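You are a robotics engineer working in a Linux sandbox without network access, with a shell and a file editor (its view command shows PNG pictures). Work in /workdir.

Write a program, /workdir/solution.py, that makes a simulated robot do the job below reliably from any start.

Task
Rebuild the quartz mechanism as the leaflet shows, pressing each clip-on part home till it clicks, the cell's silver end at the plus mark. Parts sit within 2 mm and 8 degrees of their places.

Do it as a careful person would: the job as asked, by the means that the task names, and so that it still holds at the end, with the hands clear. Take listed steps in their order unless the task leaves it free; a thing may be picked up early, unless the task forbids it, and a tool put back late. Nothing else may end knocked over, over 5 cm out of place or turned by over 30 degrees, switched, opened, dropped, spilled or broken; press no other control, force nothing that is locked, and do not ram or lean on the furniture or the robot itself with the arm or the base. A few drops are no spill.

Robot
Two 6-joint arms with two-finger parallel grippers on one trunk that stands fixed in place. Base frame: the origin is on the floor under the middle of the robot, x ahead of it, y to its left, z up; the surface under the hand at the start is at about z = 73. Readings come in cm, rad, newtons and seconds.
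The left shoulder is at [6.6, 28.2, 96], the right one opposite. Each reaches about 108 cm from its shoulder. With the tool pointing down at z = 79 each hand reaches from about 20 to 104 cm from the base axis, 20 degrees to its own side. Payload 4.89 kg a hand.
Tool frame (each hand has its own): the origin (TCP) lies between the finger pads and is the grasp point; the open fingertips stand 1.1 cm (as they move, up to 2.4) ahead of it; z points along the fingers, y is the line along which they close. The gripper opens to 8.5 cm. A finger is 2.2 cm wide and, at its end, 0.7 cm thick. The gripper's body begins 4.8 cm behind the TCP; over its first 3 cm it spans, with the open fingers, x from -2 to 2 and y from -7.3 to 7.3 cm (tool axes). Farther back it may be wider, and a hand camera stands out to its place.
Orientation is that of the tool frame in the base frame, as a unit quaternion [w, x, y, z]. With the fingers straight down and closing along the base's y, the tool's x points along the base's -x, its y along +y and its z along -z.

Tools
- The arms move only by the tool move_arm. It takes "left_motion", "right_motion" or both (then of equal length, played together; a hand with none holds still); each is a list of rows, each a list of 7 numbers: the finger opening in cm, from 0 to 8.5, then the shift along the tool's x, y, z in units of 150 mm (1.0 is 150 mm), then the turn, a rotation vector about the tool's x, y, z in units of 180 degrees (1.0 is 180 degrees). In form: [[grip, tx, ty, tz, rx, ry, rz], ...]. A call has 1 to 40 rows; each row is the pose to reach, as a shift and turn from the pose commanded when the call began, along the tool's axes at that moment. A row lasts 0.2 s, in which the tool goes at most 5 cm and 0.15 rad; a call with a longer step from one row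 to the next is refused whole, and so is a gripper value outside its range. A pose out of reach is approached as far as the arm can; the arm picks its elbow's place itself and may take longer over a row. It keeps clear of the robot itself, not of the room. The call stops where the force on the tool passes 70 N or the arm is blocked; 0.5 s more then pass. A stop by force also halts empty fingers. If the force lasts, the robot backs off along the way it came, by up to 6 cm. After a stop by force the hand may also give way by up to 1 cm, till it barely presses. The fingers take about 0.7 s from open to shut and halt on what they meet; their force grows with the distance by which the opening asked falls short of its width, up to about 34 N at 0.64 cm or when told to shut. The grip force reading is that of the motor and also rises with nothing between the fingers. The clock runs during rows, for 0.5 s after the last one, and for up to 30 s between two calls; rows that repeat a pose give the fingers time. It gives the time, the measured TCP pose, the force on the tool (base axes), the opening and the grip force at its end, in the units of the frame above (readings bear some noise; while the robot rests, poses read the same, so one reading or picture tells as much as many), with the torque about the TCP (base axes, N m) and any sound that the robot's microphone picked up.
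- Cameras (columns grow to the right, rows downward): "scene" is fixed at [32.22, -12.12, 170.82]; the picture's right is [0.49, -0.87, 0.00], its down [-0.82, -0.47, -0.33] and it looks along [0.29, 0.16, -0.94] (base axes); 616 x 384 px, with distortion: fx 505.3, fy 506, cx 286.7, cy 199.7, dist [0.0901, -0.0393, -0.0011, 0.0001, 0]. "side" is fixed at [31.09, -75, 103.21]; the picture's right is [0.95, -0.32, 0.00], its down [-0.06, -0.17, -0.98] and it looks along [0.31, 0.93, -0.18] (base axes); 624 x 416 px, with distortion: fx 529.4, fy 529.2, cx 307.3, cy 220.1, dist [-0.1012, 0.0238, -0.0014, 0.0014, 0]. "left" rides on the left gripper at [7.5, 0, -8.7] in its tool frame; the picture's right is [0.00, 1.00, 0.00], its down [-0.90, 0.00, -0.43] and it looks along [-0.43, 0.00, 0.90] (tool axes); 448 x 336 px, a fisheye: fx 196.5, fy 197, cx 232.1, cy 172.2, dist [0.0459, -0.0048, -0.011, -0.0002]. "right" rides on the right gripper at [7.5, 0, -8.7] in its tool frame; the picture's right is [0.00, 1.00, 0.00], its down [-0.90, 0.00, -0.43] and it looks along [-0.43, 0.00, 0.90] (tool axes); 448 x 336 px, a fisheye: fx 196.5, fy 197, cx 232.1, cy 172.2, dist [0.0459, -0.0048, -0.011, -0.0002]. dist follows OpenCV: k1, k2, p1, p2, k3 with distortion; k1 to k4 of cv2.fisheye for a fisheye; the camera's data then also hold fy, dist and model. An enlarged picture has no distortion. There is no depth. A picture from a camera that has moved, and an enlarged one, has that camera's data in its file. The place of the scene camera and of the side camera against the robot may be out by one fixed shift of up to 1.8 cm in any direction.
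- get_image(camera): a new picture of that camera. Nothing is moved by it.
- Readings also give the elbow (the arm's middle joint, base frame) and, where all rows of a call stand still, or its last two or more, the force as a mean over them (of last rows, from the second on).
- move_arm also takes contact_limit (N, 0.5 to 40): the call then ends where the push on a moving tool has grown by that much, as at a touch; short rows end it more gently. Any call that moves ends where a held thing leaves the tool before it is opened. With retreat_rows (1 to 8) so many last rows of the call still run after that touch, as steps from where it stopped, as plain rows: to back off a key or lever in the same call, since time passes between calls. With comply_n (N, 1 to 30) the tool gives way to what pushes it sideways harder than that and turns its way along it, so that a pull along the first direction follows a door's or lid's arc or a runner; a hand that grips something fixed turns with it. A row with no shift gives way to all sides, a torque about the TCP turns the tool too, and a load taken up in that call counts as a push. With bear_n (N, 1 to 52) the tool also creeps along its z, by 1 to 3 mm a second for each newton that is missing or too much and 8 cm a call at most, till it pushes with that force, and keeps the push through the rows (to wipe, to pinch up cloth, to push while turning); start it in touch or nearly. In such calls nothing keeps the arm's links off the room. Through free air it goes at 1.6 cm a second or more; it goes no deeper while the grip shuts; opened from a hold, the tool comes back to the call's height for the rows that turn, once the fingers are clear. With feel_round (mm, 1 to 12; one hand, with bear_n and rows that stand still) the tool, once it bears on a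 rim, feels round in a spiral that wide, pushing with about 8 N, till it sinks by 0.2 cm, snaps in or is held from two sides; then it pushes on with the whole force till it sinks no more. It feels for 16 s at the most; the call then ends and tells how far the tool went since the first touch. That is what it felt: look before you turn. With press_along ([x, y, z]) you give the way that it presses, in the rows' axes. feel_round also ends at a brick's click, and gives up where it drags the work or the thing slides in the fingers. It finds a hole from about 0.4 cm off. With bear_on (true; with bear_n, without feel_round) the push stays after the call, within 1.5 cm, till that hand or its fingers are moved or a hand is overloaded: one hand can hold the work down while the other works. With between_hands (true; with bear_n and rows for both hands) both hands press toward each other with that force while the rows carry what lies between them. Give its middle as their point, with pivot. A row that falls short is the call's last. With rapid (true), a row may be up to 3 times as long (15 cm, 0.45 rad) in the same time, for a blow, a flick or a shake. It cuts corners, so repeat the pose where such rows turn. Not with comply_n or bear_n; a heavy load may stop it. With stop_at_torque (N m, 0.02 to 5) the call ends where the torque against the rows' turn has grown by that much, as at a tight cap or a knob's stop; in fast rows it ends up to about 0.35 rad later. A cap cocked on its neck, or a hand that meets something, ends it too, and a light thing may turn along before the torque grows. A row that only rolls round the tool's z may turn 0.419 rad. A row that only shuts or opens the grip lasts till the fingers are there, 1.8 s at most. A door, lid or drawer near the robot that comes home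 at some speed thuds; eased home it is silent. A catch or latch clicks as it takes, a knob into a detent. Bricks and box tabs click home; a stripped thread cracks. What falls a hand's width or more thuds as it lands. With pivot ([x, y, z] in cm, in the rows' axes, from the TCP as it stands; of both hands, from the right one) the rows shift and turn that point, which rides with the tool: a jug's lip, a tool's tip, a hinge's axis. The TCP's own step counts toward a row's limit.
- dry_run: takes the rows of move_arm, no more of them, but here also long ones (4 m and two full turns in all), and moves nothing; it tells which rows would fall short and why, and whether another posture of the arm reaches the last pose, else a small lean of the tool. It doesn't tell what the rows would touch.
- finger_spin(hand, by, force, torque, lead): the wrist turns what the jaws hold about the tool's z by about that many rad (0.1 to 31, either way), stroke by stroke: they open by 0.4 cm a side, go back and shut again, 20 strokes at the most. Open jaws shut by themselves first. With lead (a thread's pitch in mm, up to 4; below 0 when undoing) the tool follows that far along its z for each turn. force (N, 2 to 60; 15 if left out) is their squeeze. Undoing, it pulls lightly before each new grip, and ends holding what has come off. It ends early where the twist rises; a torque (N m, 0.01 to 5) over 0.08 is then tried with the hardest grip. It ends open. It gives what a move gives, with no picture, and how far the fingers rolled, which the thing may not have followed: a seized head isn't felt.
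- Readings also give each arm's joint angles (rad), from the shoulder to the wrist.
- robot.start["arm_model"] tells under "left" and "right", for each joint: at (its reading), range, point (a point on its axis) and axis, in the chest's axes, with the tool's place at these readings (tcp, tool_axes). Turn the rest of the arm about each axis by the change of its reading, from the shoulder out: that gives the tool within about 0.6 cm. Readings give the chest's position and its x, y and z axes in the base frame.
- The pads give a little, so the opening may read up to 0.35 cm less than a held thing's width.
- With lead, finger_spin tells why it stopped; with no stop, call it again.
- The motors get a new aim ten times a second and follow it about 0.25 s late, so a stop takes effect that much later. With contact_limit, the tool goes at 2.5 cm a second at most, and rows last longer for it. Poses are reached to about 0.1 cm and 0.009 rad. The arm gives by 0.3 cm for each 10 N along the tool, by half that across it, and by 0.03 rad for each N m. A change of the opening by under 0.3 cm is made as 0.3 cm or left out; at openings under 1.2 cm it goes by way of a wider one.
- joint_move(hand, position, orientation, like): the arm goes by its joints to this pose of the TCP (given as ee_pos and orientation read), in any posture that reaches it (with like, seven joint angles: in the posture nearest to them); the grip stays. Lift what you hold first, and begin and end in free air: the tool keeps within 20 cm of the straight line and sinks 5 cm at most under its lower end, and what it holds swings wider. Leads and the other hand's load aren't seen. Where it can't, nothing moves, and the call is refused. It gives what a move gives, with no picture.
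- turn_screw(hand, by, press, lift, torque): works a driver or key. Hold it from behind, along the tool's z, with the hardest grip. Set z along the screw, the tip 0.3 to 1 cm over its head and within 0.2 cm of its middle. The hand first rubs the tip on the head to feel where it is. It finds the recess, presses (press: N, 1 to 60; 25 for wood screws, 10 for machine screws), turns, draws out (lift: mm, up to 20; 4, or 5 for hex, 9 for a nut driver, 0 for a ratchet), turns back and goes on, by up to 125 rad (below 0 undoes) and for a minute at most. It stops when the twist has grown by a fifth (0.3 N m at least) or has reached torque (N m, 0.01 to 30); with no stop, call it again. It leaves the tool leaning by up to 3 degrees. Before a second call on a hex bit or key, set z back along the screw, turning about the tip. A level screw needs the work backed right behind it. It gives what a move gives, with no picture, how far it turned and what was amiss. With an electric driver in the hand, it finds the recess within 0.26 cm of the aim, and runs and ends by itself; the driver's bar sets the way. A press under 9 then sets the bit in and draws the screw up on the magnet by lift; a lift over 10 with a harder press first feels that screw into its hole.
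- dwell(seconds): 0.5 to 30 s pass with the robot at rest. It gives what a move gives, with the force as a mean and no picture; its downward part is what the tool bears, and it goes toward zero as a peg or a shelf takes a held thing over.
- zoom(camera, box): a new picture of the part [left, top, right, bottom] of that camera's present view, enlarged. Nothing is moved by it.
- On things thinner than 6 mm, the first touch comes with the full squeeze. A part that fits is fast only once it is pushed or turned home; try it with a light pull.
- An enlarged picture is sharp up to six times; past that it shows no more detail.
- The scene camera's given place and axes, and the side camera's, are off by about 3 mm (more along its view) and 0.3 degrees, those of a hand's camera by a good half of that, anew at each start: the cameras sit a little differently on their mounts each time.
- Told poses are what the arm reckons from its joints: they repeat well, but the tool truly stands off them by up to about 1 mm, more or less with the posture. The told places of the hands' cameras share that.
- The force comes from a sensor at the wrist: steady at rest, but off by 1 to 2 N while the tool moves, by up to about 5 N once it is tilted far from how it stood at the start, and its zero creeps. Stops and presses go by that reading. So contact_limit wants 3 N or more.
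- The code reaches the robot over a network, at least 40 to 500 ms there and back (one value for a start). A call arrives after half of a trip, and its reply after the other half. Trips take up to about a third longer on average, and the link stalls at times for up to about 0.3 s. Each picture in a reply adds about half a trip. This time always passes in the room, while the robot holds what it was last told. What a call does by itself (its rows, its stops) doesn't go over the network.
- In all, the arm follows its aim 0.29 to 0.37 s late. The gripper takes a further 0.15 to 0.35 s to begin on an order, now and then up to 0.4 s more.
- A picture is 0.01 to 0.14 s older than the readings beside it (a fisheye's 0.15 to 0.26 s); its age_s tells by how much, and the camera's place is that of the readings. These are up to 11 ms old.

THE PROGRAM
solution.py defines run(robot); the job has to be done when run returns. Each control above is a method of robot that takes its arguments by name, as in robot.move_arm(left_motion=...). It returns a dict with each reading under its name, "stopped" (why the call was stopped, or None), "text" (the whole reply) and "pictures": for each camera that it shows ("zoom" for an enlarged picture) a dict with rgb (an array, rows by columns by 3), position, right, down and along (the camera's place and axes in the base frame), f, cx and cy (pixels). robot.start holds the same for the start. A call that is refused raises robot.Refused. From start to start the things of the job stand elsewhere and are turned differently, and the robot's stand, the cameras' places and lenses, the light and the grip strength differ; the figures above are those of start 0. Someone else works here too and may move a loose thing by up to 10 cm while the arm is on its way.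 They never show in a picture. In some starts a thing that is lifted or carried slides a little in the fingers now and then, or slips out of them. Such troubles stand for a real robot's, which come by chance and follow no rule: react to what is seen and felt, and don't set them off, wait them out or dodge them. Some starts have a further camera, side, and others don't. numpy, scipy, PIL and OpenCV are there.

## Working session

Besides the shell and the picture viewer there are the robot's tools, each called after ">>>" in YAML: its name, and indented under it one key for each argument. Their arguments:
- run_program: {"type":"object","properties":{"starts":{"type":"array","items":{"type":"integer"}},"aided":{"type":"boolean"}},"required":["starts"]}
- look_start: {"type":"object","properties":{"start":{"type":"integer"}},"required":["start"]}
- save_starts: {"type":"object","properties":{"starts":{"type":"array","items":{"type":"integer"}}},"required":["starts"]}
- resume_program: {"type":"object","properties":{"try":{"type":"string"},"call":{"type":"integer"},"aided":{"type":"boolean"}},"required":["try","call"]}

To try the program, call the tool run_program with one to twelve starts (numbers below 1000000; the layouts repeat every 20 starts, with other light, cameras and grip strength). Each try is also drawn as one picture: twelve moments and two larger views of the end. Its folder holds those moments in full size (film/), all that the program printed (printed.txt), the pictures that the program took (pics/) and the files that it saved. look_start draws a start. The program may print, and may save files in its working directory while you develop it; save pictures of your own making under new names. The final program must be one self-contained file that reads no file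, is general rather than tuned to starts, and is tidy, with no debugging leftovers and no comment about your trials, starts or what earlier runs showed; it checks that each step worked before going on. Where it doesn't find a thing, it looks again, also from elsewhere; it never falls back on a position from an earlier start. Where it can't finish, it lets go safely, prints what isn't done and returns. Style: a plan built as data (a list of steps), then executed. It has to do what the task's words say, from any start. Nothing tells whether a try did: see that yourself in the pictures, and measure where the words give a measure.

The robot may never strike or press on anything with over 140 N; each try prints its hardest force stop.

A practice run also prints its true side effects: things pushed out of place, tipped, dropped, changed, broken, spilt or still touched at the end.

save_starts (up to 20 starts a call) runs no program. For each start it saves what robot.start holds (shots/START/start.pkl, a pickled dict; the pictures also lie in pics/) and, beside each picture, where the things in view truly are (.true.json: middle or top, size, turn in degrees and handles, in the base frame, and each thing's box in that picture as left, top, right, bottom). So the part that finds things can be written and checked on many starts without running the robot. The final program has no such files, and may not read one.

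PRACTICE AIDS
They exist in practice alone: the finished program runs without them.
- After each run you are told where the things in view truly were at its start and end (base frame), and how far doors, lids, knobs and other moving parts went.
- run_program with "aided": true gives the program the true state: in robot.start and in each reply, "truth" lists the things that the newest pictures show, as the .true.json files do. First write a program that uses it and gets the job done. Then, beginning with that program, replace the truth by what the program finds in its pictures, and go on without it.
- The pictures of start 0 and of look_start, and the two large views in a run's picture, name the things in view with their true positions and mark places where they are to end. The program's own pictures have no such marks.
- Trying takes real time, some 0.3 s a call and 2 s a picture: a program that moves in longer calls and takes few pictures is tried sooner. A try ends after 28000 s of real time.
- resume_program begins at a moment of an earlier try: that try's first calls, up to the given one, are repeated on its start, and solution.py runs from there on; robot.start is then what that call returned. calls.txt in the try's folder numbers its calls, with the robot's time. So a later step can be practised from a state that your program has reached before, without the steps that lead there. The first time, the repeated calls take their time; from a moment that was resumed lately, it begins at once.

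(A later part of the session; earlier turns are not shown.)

View /workdir/v/a.png

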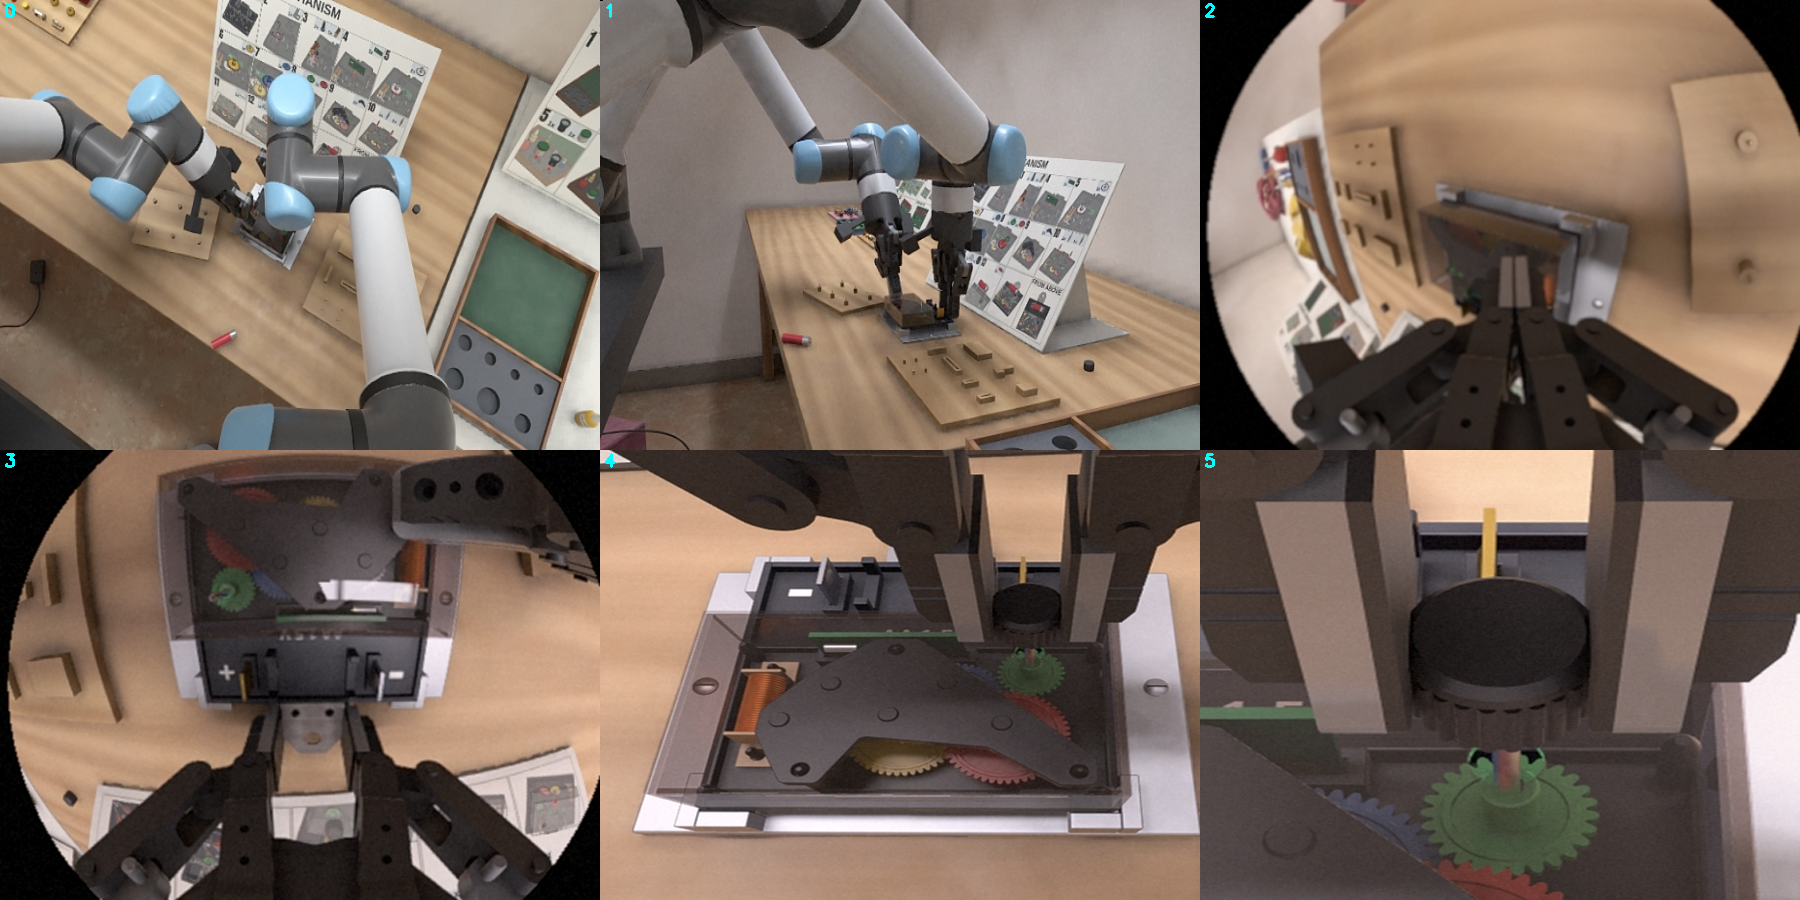

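```bash
cd /workdir; ls; ls runs; wc -l src/* dev/*; cat src/head.py src/a_geometry.py
```

```text
base.py
brief.py
build.py
dev
housing.pkl
housing2.pkl
lib.py
m1.py
m2.py
m3.py
m4.py
m5.py
m6.py
m7.py
m8.py
m9.py
meas.py
pics
runs
shots
show.py
solution.py
src
start0
t1.py
t2.py
t3.py
tri.py
util.py
v
002_start0
003_start0
004_start0
005_start0
006_start0
007_start0
008_start0
009_start0
010_start0
011_start0
012_start0
013_start0
014_start0
015_start0
016_start0
017_start0
018_start0
019_start0
020_start0
021_start0
022_start0
  192 src/a_geometry.py
  136 src/b_models.py
  128 src/c_fitting.py
  126 src/d_hand.py
   48 src/e_parts.py
    6 src/head.py
   16 dev/t1.py
  121 dev/t2.py
   12 dev/t3.py
  117 dev/t4.py
   11 dev/t5.py
   46 dev/trace.py
  959 total
from collections import namedtuple

import cv2
import numpy as np
from numpy.linalg import inv, norm
from scipy.spatial.transform import Rotation
# ---------------------------------------------------------------- geometry

def pose(x=0.0, y=0.0, z=0.0, yaw=0.0):
    """A 4 x 4 pose: a turn about z, then a shift."""
    c, s = np.cos(yaw), np.sin(yaw)
    return np.array([[c, -s, 0, x], [s, c, 0, y], [0, 0, 1, z], [0, 0, 0, 1.0]])


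def twist(shift=(0, 0, 0), turn=(0, 0, 0)):
    """A pose from a shift and a rotation vector."""
    T = np.eye(4)
    T[:3, :3] = Rotation.from_rotvec(turn).as_matrix()
    T[:3, 3] = shift
    return T


def untwist(T):
    """The shift and the rotation vector of a pose, as six numbers."""
    return np.concatenate([T[:3, 3], Rotation.from_matrix(T[:3, :3]).as_rotvec()])


def carry(T, points):
    return np.asarray(points, float) @ T[:3, :3].T + T[:3, 3]


def yaw_of(T):
    return np.arctan2(T[1, 0], T[0, 0])


def tilt_of(T):
    return np.arccos(np.clip(T[2, 2], -1, 1))


def wrap(angle, period=2 * np.pi):
    return (angle + period / 2) % period - period / 2


def unit(v):
    return v / (np.linalg.norm(v, axis=-1, keepdims=True) + 1e-12)


def cross2(a, b):
    return a[..., 0] * b[..., 1] - a[..., 1] * b[..., 0]


def line_edge(a, b, step):
    """Points and tangents along a straight edge, its ends left out."""
    a, b = np.asarray(a, float), np.asarray(b, float)
    n = max(1, int(np.linalg.norm(b - a) / step + 0.3))
    along = (np.arange(n)[:, None] + 0.7) / (n + 0.4)
    return np.hstack([a + along * (b - a), np.tile(unit(b - a), (n, 1))])


def ring_edge(x, y, r, z, step):
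    """Points and tangents round a level circle."""
    a = np.linspace(0, 2 * np.pi, max(8, int(2 * np.pi * r / step + 0.3)), endpoint=False)
    c, s = np.cos(a), np.sin(a)
    return np.column_stack([x + r * c, y + r * s, z + 0 * a, -s, c, 0 * a])


def within_layer(points, eye, z0, z1):
    """The ends, in plan, of each line of sight's stretch between two heights."""
    way = eye - points
    rise = np.where(np.abs(way[:, 2]) < 1e-9, 1e-9, way[:, 2])
    t = np.sort([(z0 - points[:, 2]) / rise, (z1 - points[:, 2]) / rise], axis=0).clip(0, 1)
    a, b = (points[:, :2] + k[:, None] * way[:, :2] for k in t)
    return a, b, t[1] > t[0]


SKIN = 0.012


class Prism:
    """An upright prism. Its outline runs anticlockwise; holes are (x, y, r)."""

    def __init__(self, outline, z0, z1, holes=(), foot=True):
        self.outline, self.z0, self.z1 = np.array(outline, float), z0, z1
        self.holes, self.foot = holes, foot
        self.sides = np.roll(self.outline, -1, axis=0) - self.outline
        inward = unit(self.sides)[:, ::-1] * [-1, 1]
        self.core = self.outline + SKIN * (inward + np.roll(inward, 1, axis=0))

    def edges(self, eye, step):
        found = [ring_edge(x, y, r, self.z1, step) for x, y, r in self.holes]
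        for a, side in zip(self.outline, self.sides):
            for z in (self.z0, self.z1) if self.foot and self.z1 > self.z0 else (self.z1,):
                found.append(line_edge([*a, z], [*(a + side), z], step))
            if self.z1 - self.z0 > 0.35:
                found.append(line_edge([*a, self.z0], [*a, self.z1], step))
        return np.vstack(found)

    def crest(self, step):
        return np.vstack([np.linspace([*a, self.z1], [*(a + side), self.z1], 2 + int(norm(side) / step))
                          for a, side in zip(self.outline, self.sides)])

    def covers(self, plan):
        """Which of these points in plan lie inside the outline."""
        p, q = self.core, np.roll(self.core, -1, axis=0)
        x, y = plan[:, :1], plan[:, 1:2]
        at = p[:, 0] + (y - p[:, 1]) * (q[:, 0] - p[:, 0]) / (q[:, 1] - p[:, 1] + 1e-12)
        return (((p[:, 1] > y) != (q[:, 1] > y)) & (x < at)).sum(axis=1) % 2 == 1

    def hides(self, points, eye):
        if self.z1 <= self.z0:
            return np.zeros(len(points), bool)
        a, b, met = within_layer(points, eye, self.z0 + SKIN, self.z1 - SKIN)
        met &= (np.maximum(a, b) > self.core.min(axis=0)).all(axis=1)
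        met &= (np.minimum(a, b) < self.core.max(axis=0)).all(axis=1)
        a, b = a[met, None], b[met, None]
        p, q = self.core, np.roll(self.core, -1, axis=0)
        crossed = ((cross2(b - a, p - a) * cross2(b - a, q - a) < 0)
                   & (cross2(q - p, a - p) * cross2(q - p, b - p) < 0))
        met[met] = crossed.any(axis=1) | self.covers(a[:, 0])
        return met


def box(x0, x1, y0, y1, z0, z1, **more):
    return Prism([(x0, y0), (x1, y0), (x1, y1), (x0, y1)], z0, z1, **more)


class Post:
    """An upright cylinder, or a cone if its top has another radius; rims: which are seen."""

    def __init__(self, x, y, r, z0, z1, top=None, bore=None, rims=(0, 1)):
        self.at, self.r, self.z0, self.z1 = np.array([x, y], float), r, z0, z1
        self.top, self.bore, self.rims = top or r, bore, rims

    def edges(self, eye, step):
        ends = [(self.r, self.z0), (self.top, self.z1)]
        found = [ring_edge(*self.at, *ends[k], step) for k in self.rims]
        if self.bore:
            found.append(ring_edge(*self.at, self.bore, self.z1, step))
        way = eye[:2] - self.at
        r_at_eye = self.r + (self.top - self.r) * (eye[2] - self.z0) / (self.z1 - self.z0)
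        if np.hypot(*way) > 1.2 * abs(r_at_eye):
            for sign in (-1, 1):
                a = np.arctan2(way[1], way[0]) + sign * np.arccos(r_at_eye / np.hypot(*way))
                out = np.array([np.cos(a), np.sin(a)])
                found.append(line_edge(*([*(self.at + r * out), z] for r, z in ends), step))
        return np.vstack(found or [np.zeros((0, 6))])

    def crest(self, step):
        return np.vstack([ring_edge(*self.at, self.r + (self.top - self.r) * share,
                                    self.z0 + (self.z1 - self.z0) * share, step)[:, :3]
                          for share in np.linspace(0, 1, 2 + int((self.z1 - self.z0) / 0.5))])

    def hides(self, points, eye):
        a, b, met = within_layer(points, eye, self.z0 + SKIN, self.z1 - SKIN)
        t = (((self.at - a) * (b - a)).sum(axis=1) / (((b - a) ** 2).sum(axis=1) + 1e-12)).clip(0, 1)
        gap = np.linalg.norm(a + t[:, None] * (b - a) - self.at, axis=1)
        return met & (gap < min(self.r, self.top) - SKIN)


class Lying:
    """A solid whose own z lies along x, at some height."""

    def __init__(self, solid, height):
        self.solid, self.T = solid, twist((0, 0, height), (0, np.pi / 2, 0))

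    def edges(self, eye, step):
        found = self.solid.edges(carry(inv(self.T), eye), step)
        return np.hstack([carry(self.T, found[:, :3]), found[:, 3:] @ self.T[:3, :3].T])

    def crest(self, step):
        return carry(self.T, self.solid.crest(step))

    def hides(self, points, eye):
        return self.solid.hides(carry(inv(self.T), points), carry(inv(self.T), eye))


class Lines:
    """Straight edges that hide nothing."""

    def __init__(self, ends):
        self.ends = ends

    def edges(self, eye, step):
        return np.vstack([line_edge(a, b, step) for a, b in self.ends])

    def hides(self, points, eye):
        return np.zeros(len(points), bool)


def hidden(points, eye, things):
    """Which points the things, given as (solids, pose), hide from the eye."""
    out = np.zeros(len(points), bool)
    for solids, T in things:
        back = inv(T)
        local, local_eye = carry(back, points), carry(back, eye)
        for solid in solids:
            out |= solid.hides(local, local_eye)
    return out
```

```bash
cd /workdir; cat src/b_models.py src/c_fitting.py
```

```text
# ---------------------------------------------------------------- shapes, in cm
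# The housing's frame: x to the plus mark, y to the cell, z up from its floor.

def peg(x, y, r, z0, z1, tip=0.05):
    return [Post(x, y, r, z0, z1 - 0.21, rims=(0,)), Post(x, y, r, z1 - 0.21, z1, top=tip, rims=(1,))]


def socket(x0, x1, y0, y1, wall_x, wall_y):
    return [box(x0 - wall_x, x1 + wall_x, y0 - wall_y, y1 + wall_y, 0, 0.485),
            box(x0, x1, y0, y1, 0.485, 0.485)]


ARBORS = {"rotor": (-2.7, -2.5, 0.0), "white gear": (-1.7, -1.309, 0.294),
          "yellow gear": (-0.269, -2.309, 0.514), "blue gear": (0.992, -1.248, 0.735),
          "red gear": (2.302, -2.558, 0.956), "green gear": (2.9, -0.337, 0.956)}
PILLARS = [(-2.0, -4.0), (4.0, -4.0), (-0.3, -0.1)]
FLOOR_HEIGHT = 1.47
RIM = 0.39


def housing_shape():
    arm, bar = 0.357, 0.07
    plus = np.array([(arm, -bar), (arm, bar), (bar, bar)])
    plus = np.vstack([plus @ pose(yaw=k * np.pi / 2)[:2, :2].T for k in range(4)])
    shape = [box(-5.04, 5.04, -4.752, 4.836, RIM, RIM), box(-4.813, 4.813, -4.525, 4.609, RIM, RIM),
             box(-4.813, 4.813, 0.95, 1.106, 0, 0.4), box(-1.39, 1.39, 4.836, 5.867, 0, 0),
             Prism(plus + (3.897, 3.428), 0, 0), box(-4.242, -3.58, 3.469, 3.787, 0, 0)]
    shape += socket(-2.653, 1.253, 0.534, 0.789, 0.19, 0.166)
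    for name, (x, y, z) in ARBORS.items():
        shape += peg(x, y, 0.122, z, 3.4 if name == "green gear" else 1.8, 0.04)
        shape += [Post(x, y, 0.28, 0, z)] if z else []
    for x, y in PILLARS:
        shape += [Post(x, y, 0.3, 0, 1.935)] + peg(x, y, 0.147, 1.935, 2.365)
    shape += peg(-3.9, -3.0, 0.149, 0, 0.814) + peg(-3.9, 0.05, 0.149, 0, 0.814)
    for side in (-1, 1):
        shape += peg(side * 4.63, -4.33, 0.197, 0, 1.1, 0.08) + peg(side * 4.63, 0.73, 0.197, 0, 1.1, 0.08)
        shape += peg(side * 0.8, 5.397, 0.175, 0, 0.604)
        shape += socket(*sorted((side * 2.583, side * 2.801)), 2.709, 3.993, 0.185, 0.202)
        clip = sorted((side * 1.514, side * 1.888))
        shape += [box(*clip, 2.314, 2.576, 0, 1.245), box(*clip, 4.126, 4.389, 0, 1.245),
                  box(*clip, 2.576, 4.126, 0, 0.49)]
    return shape


def gear_shape(teeth, tip, root, height, pinion):
    angles = (np.arange(teeth)[:, None] + [-0.4, -0.17, 0.17, 0.4]) * 2 * np.pi / teeth
    outline = np.dstack([np.cos(angles), np.sin(angles)]) * np.array([root, tip, tip, root])[:, None]
    shape = [Prism(outline.reshape(-1, 2), 0, 0.15, foot=False),
             Post(0, 0, 0.28, 0.4 if pinion else 0.15, height, bore=0.14, rims=(1,))]
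    return shape


BRIDGE = [(-2.4, -4.4), (-1.6, -4.4), (-0.8, -3), (2, -3.3), (3.6, -4.4), (4.4, -4.4), (4.4, -3.6),
          (0.2, 0.3), (-0.8, 0.3), (-2.2, -0.9), (-3.2, -2.2), (-3.2, -2.9)]
BRIDGE_MIDDLE = np.array([0.0, -2.05])


def bridge_shape():
    holes = [(*(at - BRIDGE_MIDDLE), 0.2) for at in np.array(PILLARS)]
    bumps = [Post(*(at[:2] - BRIDGE_MIDDLE), 0.24, 0.266, 0.296, rims=(1,))
             for at in np.array(list(ARBORS.values())[:5])]
    return [Prism(BRIDGE - BRIDGE_MIDDLE, 0, 0.266, holes)] + bumps


HOUSING = housing_shape()
SHAPES = {
    "stator plate": [Prism([(-0.476, -1.906), (1.939, -1.906), (1.939, -0.148), (0.482, -0.148),
                            (0.482, 1.94), (-0.476, 1.94)], 0, 0.145,
                           [(0, -1.525, 0.211), (0, 1.525, 0.211), (1.2, -1.025, 0.554)])],
    "rotor": [Post(0, 0, 0.453, 0, 0.184), Post(0, 0, 0.38, 0.184, 0.5, rims=()),
              Post(0, 0, 0.28, 0.5, 1.85, bore=0.14, rims=(1,))],
    "copper coil": [box(-0.486, 0.486, -1.917, 1.917, 0, 0.148, holes=[(0, -1.525, 0.2), (0, 1.525, 0.2)]),
                    box(-0.5, 0.5, 1.047, 1.138, 0.148, 1.248), box(-0.5, 0.5, -1.138, -1.047, 0.148, 1.248)],
    "circuit card": [box(-1.9, 1.9, -0.083, 0.083, 0, 1.85)],
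    "white gear": gear_shape(40, 1.26, 1.12, 1.57, True),
    "yellow gear": gear_shape(46, 1.46, 1.3, 1.36, True),
    "blue gear": gear_shape(43, 1.36, 1.2, 1.13, True),
    "red gear": gear_shape(49, 1.56, 1.41, 0.91, False),
    "green gear": gear_shape(25, 0.86, 0.71, 0.91, False),
    "bridge plate": bridge_shape(),
    "silver contact": [box(-0.064, 0.064, -0.6, 0.6, 0, 1.8)],
    "gold contact": [box(-0.064, 0.064, -0.6, 0.6, 0, 1.8)],
    "smoky cover": [box(-5.03, 5.03, -2.94, 2.94, 0, 2.2, holes=[(2.9, 1.46, 0.3)])],
    "hanger plate": [Prism([(-1.5, -0.5), (1.5, -0.5), (1.5, 1.4), (0.7, 2.5), (-0.7, 2.5), (-1.5, 1.4)],
                           0, 0.135, [(-0.8, 0, 0.224), (0.8, 0, 0.224), (0, 1.5, 0.425)])],
    "setting wheel": [Post(0, 0, 0.75, 0, 1.0), Post(0, 0, 0.75, 1.0, 1.13, top=0.65, rims=(1,))],
    "red cell": [Lying(Post(0, 0, 0.72, -2.42, 1.364), 0.72), Lying(Post(0, 0, 0.72, 1.364, 2.42, rims=(1,)), 0.72),
                 Lying(Post(0, 0, 0.266, 2.42, 2.525), 0.72)],
}

# The hand's frame is the tool's, turned upright: z up, x toward the camera.
UPRIGHT = np.diag([1.0, -1, -1, 1])
PAD_HALF, PAD_THICK, PAD_LONG = 1.1, 0.662, 3.705


def tip_depth(gap):
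    """How far below the hand's origin the fingers end; they swing on links."""
    return np.sqrt(5.715 ** 2 - (gap / 2 - 0.575) ** 2) - 3.236


def finger_shape(gap):
    z, shape = -tip_depth(gap), []
    for side in (-1, 1):
        pad, back, link = (sorted(side * (gap / 2 + np.array(span)))
                           for span in ((-0.03, 0.72), (0.7, 1.35), (0.4, 2.2)))
        shape += [box(-PAD_HALF, PAD_HALF, *pad, z, z + PAD_LONG), box(-0.8, 0.8, *back, z + 0.6, z + PAD_LONG),
                  box(-1.4, 1.4, *link, z + PAD_LONG, z + 8)]
    return shape


def pad_lines(gap, side):
    """The edges of one pad that its hand's camera sees."""
    x, tip = PAD_HALF, -tip_depth(gap)
    low, end, top = tip + 0.65, tip + 0.315, tip + PAD_LONG
    face, seam, back = side * (gap / 2 + np.array([0, 0.158, PAD_THICK]))
    return [Lines([((x, face, top), (x, back, top)), ((x, seam, low), (x, seam, top)),
                   ((x, back, low), (x, back, top)), ((-x, face, top), (-x, seam, top)),
                   ((x, face, top), (-x, face, top)), ((-x, face, low + 0.4), (-x, face, top)),
                   ((x, face, end), (x, back, end))])]


def cloud(shape, T, step=0.12):
    """Points along the upper edges of a shape."""
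    return carry(T, np.vstack([solid.crest(step) for solid in shape]))


def clearance(points, hand, shut, opened):
    """The room that points leave to a hand that comes from above and moves its fingers."""
    x, y, z = carry(inv(hand), points).T
    x, y, tip, room = np.abs(x), np.abs(y), -tip_depth(shut), np.inf
    for half, near, far, low in ((PAD_HALF, shut / 2, opened / 2 + 0.72, tip),
                                 (0.8, shut / 2, opened / 2 + 1.35, tip + 0.6),
                                 (1.6, 0, opened / 2 + 2.4, tip + 3.2), (2.0, 0, 7.3, 4.0)):
        beyond = np.array([x - half, near - y, y - far, low - z])
        room = np.minimum(room, norm(beyond.clip(0), axis=0) + beyond.max(axis=0).clip(None, 0))
    return np.min(room, initial=np.inf)
# ---------------------------------------------------------------- fitting shapes to pictures

Fit = namedtuple("Fit", "pose support")
BINS = 8


class View:
    """A picture without distortion, and where its camera stood."""

    def __init__(self, picture, camera, shades=()):
        self.rgb, self.camera, self.shades = picture["rgb"], camera, list(shades)
        self.f, self.centre = picture["f"], np.array([picture["cx"], picture["cy"]])
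        self.eye, self.size = camera[:3, 3], np.array(self.rgb.shape[1::-1])
        self.smooth = cv2.GaussianBlur(self.rgb.astype(np.float32), (0, 0), 0.7)

    def project(self, points):
        seen = carry(inv(self.camera), points)
        return self.f * seen[..., :2] / seen[..., 2:] + self.centre

    def on_level(self, pixels, z):
        """Where the lines of sight through these pixels meet a level plane."""
        flat = (np.asarray(pixels, float) - self.centre) / self.f
        way = np.concatenate([flat, np.ones_like(flat[..., :1])], axis=-1) @ self.camera[:3, :3].T
        return self.eye + way * (z - self.eye[2]) / way[..., 2:]

    def inside(self, pixels, margin=0):
        return ((pixels > margin) & (pixels < self.size - 1 - margin)).all(axis=-1)

    def sample(self, pixels):
        return cv2.remap(self.smooth, pixels.astype(np.float32), None, cv2.INTER_CUBIC,
                         borderMode=cv2.BORDER_REPLICATE)

    def outline(self, shape, T, shades=(), spacing=5.0):
        """The shape's edges that this view sees, as points and tangents in the shape's frame."""
        step = spacing * norm(self.eye - T[:3, 3]) / self.f
        edges = np.vstack([solid.edges(carry(inv(T), self.eye), step) for solid in shape])
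        edges = edges[self.inside(self.project(carry(T, edges[:, :3])), 6)]
        return edges[~hidden(carry(T, edges[:, :3]), self.eye, [(shape, T), *shades, *self.shades])]

    def trace(self, edges, T):
        """Pixels and normals of edges in the picture."""
        pixels = self.project(carry(T, edges[:, :3]))
        ahead = self.project(carry(T, edges[:, :3] + 1e-3 * edges[:, 3:]))
        return pixels, unit(ahead - pixels)[:, ::-1] * [1, -1]

    def edge_offsets(self, pixels, normals, reach):
        """How far along each normal the picture has an edge, and how clear that is (0 to 1)."""
        steps = np.arange(-reach - 1, reach + 1.01, 0.5)
        across = pixels[:, None] + steps[None, :, None] * normals[:, None]
        along = normals[:, None, ::-1] * [-1, 1]
        profile = sum(self.sample(across + k * along) for k in (-1.5, 0, 1.5)) / 3
        slope, steps = norm(profile[:, 2:] - profile[:, :-2], axis=2), steps[2:-2]
        left, middle, right = slope[:, :-2], slope[:, 1:-1], slope[:, 2:]
        peaks = middle * (middle >= left) * (middle > right) * np.exp(-(steps / reach) ** 2)
        best = np.arange(len(peaks)), peaks.argmax(axis=1)
        a, b, c = left[best], middle[best], right[best]
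        clear = np.clip((b / (profile.mean(axis=(1, 2)) + 20) - 0.03) / 0.12, 0, 1) * (peaks[best] > 0)
        return np.where(clear > 0, steps[best[1]] + 0.25 * (a - c) / (a - 2 * b + c - 1e-6), 0), clear

    def edge_maps(self, slack):
        """For each direction, how clearly an edge runs so within slack pixels of each pixel."""
        dx, dy = (cv2.Sobel(self.smooth, -1, *order) / 8 for order in ((1, 0), (0, 1)))
        light = cv2.blur(self.smooth.mean(axis=2), (9, 9)) + 20
        angles = np.arange(BINS) * np.pi / BINS
        slopes = np.array([norm(np.cos(a) * dx + np.sin(a) * dy, axis=2) / light for a in angles])
        whole = slopes.max(axis=0) + 1e-6
        maps = (slopes / whole) ** 8 * whole ** 2 / (whole ** 2 + 0.05 ** 2)
        disc = cv2.getStructuringElement(cv2.MORPH_ELLIPSE, (2 * slack + 1,) * 2)
        maps = [cv2.GaussianBlur(cv2.dilate(m.astype(np.float32), disc), (0, 0), 1.0) for m in maps]
        return [m - cv2.blur(m, (41, 41)) / 2 for m in maps]


def search(shape, poses, view, radius, shades=(), slack=1):
    """Each pose, shifted on its level by up to radius to where it matches best; the best first."""
    span = int(np.ceil(radius * view.f / norm(view.eye - poses[0][:3, 3])))
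    maps = [np.pad(m, span) for m in view.edge_maps(slack)]
    found = []
    for T in poses:
        edges = view.outline(shape, T, shades)
        if len(edges) < 8:
            continue
        pixels, normals = view.trace(edges[::1 + len(edges) // 250], T)
        bins = np.round(np.arctan2(normals[:, 1], normals[:, 0]) * BINS / np.pi).astype(int) % BINS
        score = sum(maps[k][v:v + 2 * span + 1, u:u + 2 * span + 1]
                    for k, (u, v) in zip(bins, np.round(pixels).astype(int))) / len(bins)
        shift = np.array(np.unravel_index(score.argmax(), score.shape))[::-1] - span
        middle = carry(T, edges[:, :3].mean(axis=0))
        moved = view.on_level(view.project(middle) + shift, middle[2]) - middle
        found.append(Fit(twist(moved) @ T, float(score.max())))
    return sorted(found, key=lambda match: -match.support)


def fit(shape, T, views, play, shades=(), reaches=(6, 4, 3, 2.5, 2, 2), prior=None, frame=None):
    """The pose at which the shape's edges lie on the pictures'.

    It may leave the prior pose by about play (three shifts, three turns), reckoned in the given
    frame. The support is the share of the edges that the pictures bear out.
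    """
    prior = T if prior is None else prior
    frame = prior if frame is None else frame
    local = inv(frame) @ prior
    state, stiffness = untwist(inv(frame) @ T @ inv(local)), np.maximum(play, 1e-5) ** -2.0
    for count, reach in enumerate(reaches):
        if count % 3 == 0:
            outlines = [(view, view.outline(shape, T, shades)) for view in views]
            outlines = [(view, edges) for view, edges in outlines if len(edges)]
        if not outlines:
            return Fit(T, 0.0)
        slopes, offsets, clear = [], [], []
        for view, edges in outlines:
            pixels, normals = view.trace(edges, T)
            seen = carry(inv(view.camera) @ T, edges[:, :3])
            pull = np.column_stack([normals, -(normals * seen[:, :2]).sum(axis=1) / seen[:, 2]])
            pull = view.f / seen[:, 2:] * pull @ view.camera[:3, :3].T @ frame[:3, :3]
            lever = carry(inv(frame) @ T, edges[:, :3]) - state[:3]
            slopes.append(np.hstack([pull, np.cross(lever, pull)]))
            for kept, more in zip((offsets, clear), view.edge_offsets(pixels, normals, reach)):
                kept.append(more)
        slopes, offsets, clear = np.vstack(slopes), np.concatenate(offsets), np.concatenate(clear)
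        change = np.zeros(6)
        for _ in range(4):
            weights = clear / (1 + ((offsets - slopes @ change) / (0.3 * reach)) ** 2) ** 2 / 4
            change = np.linalg.solve(slopes.T @ (slopes * weights[:, None]) + np.diag(stiffness),
                                     slopes.T @ (weights * offsets) - stiffness * state)
        state = state + change
        T = frame @ twist(state[:3], state[3:]) @ local
    borne_out = np.minimum(3 * clear, 1) * (np.abs(offsets - slopes @ change) < 0.9)
    return Fit(T, float(borne_out.mean()))
```

```bash
cd /workdir; cat src/d_hand.py src/e_parts.py dev/trace.py
```

```text
# ---------------------------------------------------------------- one arm and its camera

class Trouble(Exception):
    """A step that did not work out."""


def camera_pose(picture):
    axes = np.column_stack([picture["right"], picture["down"], picture["along"]])
    return twist(picture["position"], Rotation.from_matrix(axes).as_rotvec())


class Hand:
    """Poses are those of the upright hand frame: `at` as measured, `aim` as commanded."""

    def __init__(self, robot, side):
        self.robot, self.side, self.grip, self.sounds = robot, side, 8.5, []
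        self.read(robot.start)
        self.aim = self.at
        self.lens = robot.start["pictures"][side]
        self.mount = inv(self.at) @ camera_pose(self.lens)
        self.pivot = np.array(robot.start["arm_model"][side]["point"][0][:2])

    def read(self, reply):
        w, x, y, z = reply[self.side + "_orientation"]
        self.at = twist(reply[self.side + "_ee_pos"], Rotation.from_quat([x, y, z, w]).as_rotvec()) @ UPRIGHT
        self.gap = max(reply[self.side + "_finger_gap"], 0.0)
        self.force = np.array(reply.get(self.side + "_mean force", reply[self.side + "_contact_force"]))

    def rows(self, poses):
        steps = [untwist(UPRIGHT @ inv(self.aim) @ T @ UPRIGHT) for T in poses]
        return [[float(v) for v in (self.grip, *step[:3] / 15, *step[3:] / np.pi)] for step in steps]

    def send(self, poses, **options):
        """One call through these poses. Tells whether it was stopped."""
        reply = self.robot.move_arm(**{self.side + "_motion": self.rows(poses)}, **options)
        self.read(reply)
        self.sounds += [line for line in reply["text"].lower().splitlines() if line.startswith("heard")]
        self.aim = self.at if reply["stopped"] else poses[-1]
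        return bool(reply["stopped"])

    def twist_of(self, T):
        """The wrist's turn at a pose, from the middle of its range."""
        way = T[:2, 3] - self.pivot
        pan = np.arctan2(way[1], way[0]) - np.sign(-self.pivot[1]) * np.arcsin(min(13.8 / norm(way), 1))
        return wrap(yaw_of(T) - pan - np.pi)

    def line(self, start, end, step=4.5):
        """Poses along a straight line; the wrist turns through the middle of its range."""
        turn = wrap(yaw_of(end) - yaw_of(start))
        turn += 2 * np.pi * np.round((self.twist_of(end) - self.twist_of(start) - turn) / (2 * np.pi))
        shift = end[:3, 3] - start[:3, 3]
        lean = untwist(inv(start) @ pose(yaw=-turn) @ end)[3:]
        count = int(np.ceil(max(norm(shift) / step, (abs(turn) + norm(lean)) / 0.145, 1)))
        poses = []
        for share in np.arange(1, count + 1) / count:
            T = pose(yaw=share * turn) @ start @ twist(turn=share * lean)
            T[:3, 3] = start[:3, 3] + share * shift
            poses.append(T)
        return poses

    def go(self, *stations, grip=None, step=4.5, rest=0):
        """Through free air by way of these poses."""
        self.grip = self.grip if grip is None else grip
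        poses = [self.aim]
        for T in stations:
            poses += self.line(poses[-1], T, step)
        poses = poses[1:] + poses[-1:] * rest
        while poses:
            turned = [norm(untwist(inv(self.aim) @ T)[3:]) > 2.8 for T in poses[:40]] + [True]
            batch, poses = poses[:turned.index(True)], poses[turned.index(True):]
            if self.send(batch) or norm(self.at[:3, 3] - batch[-1][:3, 3]) > 0.6:
                self.aim = self.at
                raise Trouble(f"the {self.side} arm did not get through")

    def settle(self, T, within=0.025, tries=6):
        """The joints stick, so rock the hand into place and correct by the readings."""
        for _ in range(tries):
            miss = T[:3, 3] - self.at[:3, 3]
            if norm(miss[:2]) <= within and abs(miss[2]) <= 2 * within:
                return
            lag = np.clip(self.aim[:3, 3] - self.at[:3, 3], -0.06, 0.06)
            goal = twist(lag / 2) @ T
            self.send([twist(np.array([0.07, 0.07, 0.05]) * swing) @ goal
                       for swing in (1.5, -1.5, 1, -1, 0.6, -0.6, 0.3, -0.3, 0)])

    def lower(self, depth, limit=4.0):
        """Down by depth, or till it touches. Tells whether it did."""
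        return self.send(self.line(self.aim, pose(z=-depth) @ self.aim, 0.4), contact_limit=limit)

    def rise(self, height, step=2.0, rest=0):
        self.go(pose(z=height) @ self.aim, step=step, rest=rest)

    def fingers(self, grip):
        self.grip = grip
        self.send([self.aim] * 2)

    def pixels(self, points):
        """Where points in the base frame lie in the whole fisheye picture."""
        seen, k = carry(inv(self.at @ self.mount), points), self.lens["dist"]
        off = norm(seen[..., :2], axis=-1, keepdims=True) + 1e-9
        angle = np.arctan2(off, seen[..., 2:])
        bent = angle * np.polyval([*k[::-1], 1], angle ** 2)
        return seen[..., :2] / off * bent * (self.lens["f"], self.lens["fy"]) + (self.lens["cx"], self.lens["cy"])

    def look(self, point, radius):
        """An enlarged picture of what lies within radius of the point."""
        size = np.array(self.lens["rgb"].shape[1::-1])
        distance = norm(np.asarray(point) - (self.at @ self.mount)[:3, 3])
        half = np.clip(self.lens["f"] * np.arctan(radius / distance), 30, 110)
        middle = np.clip(self.pixels(point), half, size - half)
        reply = self.robot.zoom(camera=self.side, box=[float(v) for v in (*middle - half, *middle + half)])
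        return View(reply["pictures"]["zoom"], self.at @ self.mount, [(finger_shape(self.gap), self.at)])

    def calibrate(self):
        """Finds the camera's true place on its mount from the pads it sees. Tells whether it did."""
        view = self.look(carry(self.at, (0, 0, -0.8)), 2.3)
        view.shades = []
        pads = [pad_lines(self.gap, side) for side in (-1, 1)]
        start = search(pads[0] + pads[1], [self.at], view, 0.8, slack=3)[0].pose
        start = fit(pads[0] + pads[1], start, [view], [0.5] * 3 + [0] * 3, reaches=(14, 10, 8, 6, 4, 3)).pose
        fits = [fit(pad, start, [view], [0.5] * 3 + [0] * 3, reaches=(4, 3, 2, 2)) for pad in pads]
        shifts = [(inv(self.at) @ found.pose)[:3, 3] for found in fits]
        if min(found.support for found in fits) < 0.45 or norm(shifts[0] - shifts[1]) > 0.2:
            return False
        self.mount = twist(-np.mean(shifts, axis=0)) @ self.mount
        return True
# ---------------------------------------------------------------- how each part is held and seated

def tips(x, y, z, heading, pitch=0.0, roll=0.0):
    """A place for the point between the fingertips; heading is the camera's side, in degrees."""
    return pose(x, y, z, np.radians(heading)) @ twist(turn=np.radians([roll, pitch, 0]))


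def hand_at(fingertips, gap):
    return fingertips @ pose(z=tip_depth(gap))


# seat: its place in the housing. grip: the fingertips in its own frame. width: between the pads.
# entry: how far over its seat it first meets its pins or slot. period: the turn after which it
# looks the same (0: any). push: where shut fingers press it home, if it clips on.
Part = namedtuple("Part", "seat grip width entry period push")
WHOLE, HALF = 2 * np.pi, np.pi


def gear(name, heading, teeth):
    x, y, z = ARBORS[name]
    entry = (3.4 if name == "green gear" else 1.8) - z
    return Part(pose(x, y, z), tips(0, 0, 1.4 - z, heading), 0.56, entry, WHOLE / teeth if teeth else 0, None)


PARTS = {
    "stator plate": Part(pose(-3.9, -1.475), tips(0, 0.6, 0.07, -90, -10), 0.96, 0.81, WHOLE,
                         tips(0, 0.1, 0.145, -90)),
    "rotor": gear("rotor", -50, 0),
    "copper coil": Part(pose(-3.9, -1.475, 0.145), tips(0, 0.6, 0.72, -90), 1.0, 0.67, HALF,
                        tips(-0.1, 0, 1.248, -90)),
    "circuit card": Part(pose(-0.7, 0.661), tips(1.95, 0, 1.4, 180), 0.166, 0.485, WHOLE,
                         tips(0, 0.4, 1.85, 180)),
    "white gear": gear("white gear", -128, 40),
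    "yellow gear": gear("yellow gear", -52, 46),
    "blue gear": gear("blue gear", -58, 43),
    "green gear": gear("green gear", -160, 25),
    "red gear": gear("red gear", -60, 49),
    "bridge plate": Part(pose(*BRIDGE_MIDDLE, 1.935), tips(0.6, -1.2, -0.25, -90), 7.6, 0.43, WHOLE,
                         tips(0.4, -0.2, 0.296, -90)),
    "silver contact": Part(pose(-2.692, 3.351), tips(0, 0.3, 1.36, -90), 0.128, 0.485, HALF,
                           tips(-0.33, 0, 1.8, -90)),
    "gold contact": Part(pose(2.692, 3.351), tips(0, 0.3, 1.36, -90), 0.128, 0.485, HALF,
                         tips(0.33, 0, 1.8, -90)),
    "smoky cover": Part(pose(0, -1.8, RIM), tips(0, 0, 1.1, 0), 5.88, 0.71, WHOLE, tips(0, 0, 2.2, -90)),
    "hanger plate": Part(pose(0, 5.397), tips(0, 0.8, -0.4, -90), 3.0, 0.6, WHOLE, tips(0, 1.05, 0.135, -90)),
    "setting wheel": Part(pose(2.9, -0.337, 2.62), tips(0, 0, 0.4, -90), 1.5, 0.78, 0, tips(0, 0, 1.13, -90)),
    "red cell": Part(pose(0, 3.351, 0.49), tips(0, 0, 0.4, 0), 1.44, 1.0, WHOLE, tips(0, 0, 1.44, -90)),
}

# ======== development wrapper
import time as _time, pickle as _pickle
from PIL import Image as _Image
_LOG = []
class Traced:
    def __init__(s, robot):
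        s._r = robot; s.start = robot.start; s.Refused = robot.Refused; s.n = 0; s.last = robot.start
    def __getattr__(s, name):
        f = getattr(s._r, name)
        def call(**kw):
            rep = f(**kw); s.n += 1; s.last = rep
            side = 'left' if 'left_motion' in kw or kw.get('camera') == 'left' or kw.get('hand') == 'left' else 'right'
            if name == 'move_arm':
                rows = kw.get(side + '_motion'); opt = {k: v for k, v in kw.items() if 'motion' not in k}
                extra = [l[:l.find(';')] if l.startswith('stopped') else l for l in rep['text'].splitlines() if not l.startswith(('left', 'right', 'clock', 'chest')) and l.strip()]
                print(f" c{s.n} t{rep['clock']:.0f} {side[0]} n{len(rows)} g{rows[-1][0]:.2f} {opt or ''} -> {rep[side+'_ee_pos']} gap {rep[side+'_finger_gap']} gf {rep[side+'_gripper_force']} F {rep.get(side+'_mean force', rep[side+'_contact_force'])}", ' | '.join(extra)[:260])
            return rep
        return call
_fit0, _search0, _count = fit, search, [0]
def _overlay(v, items, shades=(), scale=2):
    im = cv2.resize((255 * (v.rgb / 255.) ** 0.7).astype(np.uint8), None, fx=scale, fy=scale, interpolation=cv2.INTER_CUBIC)
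    for k, (shape, T) in enumerate(items):
        E = v.outline(shape, T, shades, 3)
        if not len(E): continue
        uv = np.round((v.trace(E, T)[0] + .5) * scale - .5).astype(int); im[uv[:, 1], uv[:, 0]] = [(0, 255, 0), (255, 0, 255)][k % 2]; im[uv[:, 1], uv[:, 0] + 1] = [(0, 255, 0), (255, 0, 255)][k % 2]
    return im[::-1, ::-1]
def _name(shape):
    return 'housing' if shape is HOUSING else next((k for k, v in SHAPES.items() if v is shape), 'other')
def fit(shape, T, views, play, shades=(), **kw):
    out = _fit0(shape, T, views, play, shades, **kw); _count[0] += 1
    ref = kw.get('prior', T); ref = T if ref is None else ref; F = kw.get('frame', ref); F = ref if F is None else F
    d = untwist(inv(F) @ out.pose @ inv(ref) @ F); dp = F[:3, :3].T @ (out.pose[:3, 3] - ref[:3, 3])
    print(f"   fit{_count[0]} {_name(shape)} pic{[getattr(v,'n','?') for v in views]} sup {out.support:.2f} at {out.pose[:3,3].round(3)} yaw {np.degrees(yaw_of(out.pose)):.2f} d {dp.round(3)} r {np.degrees(d[3:]).round(1)}")
    _Image.fromarray(_overlay(views[-1], [(shape, out.pose)], shades)).save(f'fit{_count[0]:03d}.jpg', quality=88)
    return out
_look0, _views = Hand.look, [0]
def _look(self, *a, **k):
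    v = _look0(self, *a, **k); v.n = self.robot.n
    _LOG.append(dict(n=v.n, side=self.side, at=self.at, gap=self.gap, camera=v.camera, f=v.f, c=v.centre))
    _pickle.dump(_LOG, open('views.pkl', 'wb'))
    return v
Hand.look = _look
np.set_printoptions(suppress=True)
import sys as _sys, atexit as _atexit
_sys.stdout = open('log.txt', 'w', buffering=1)
```

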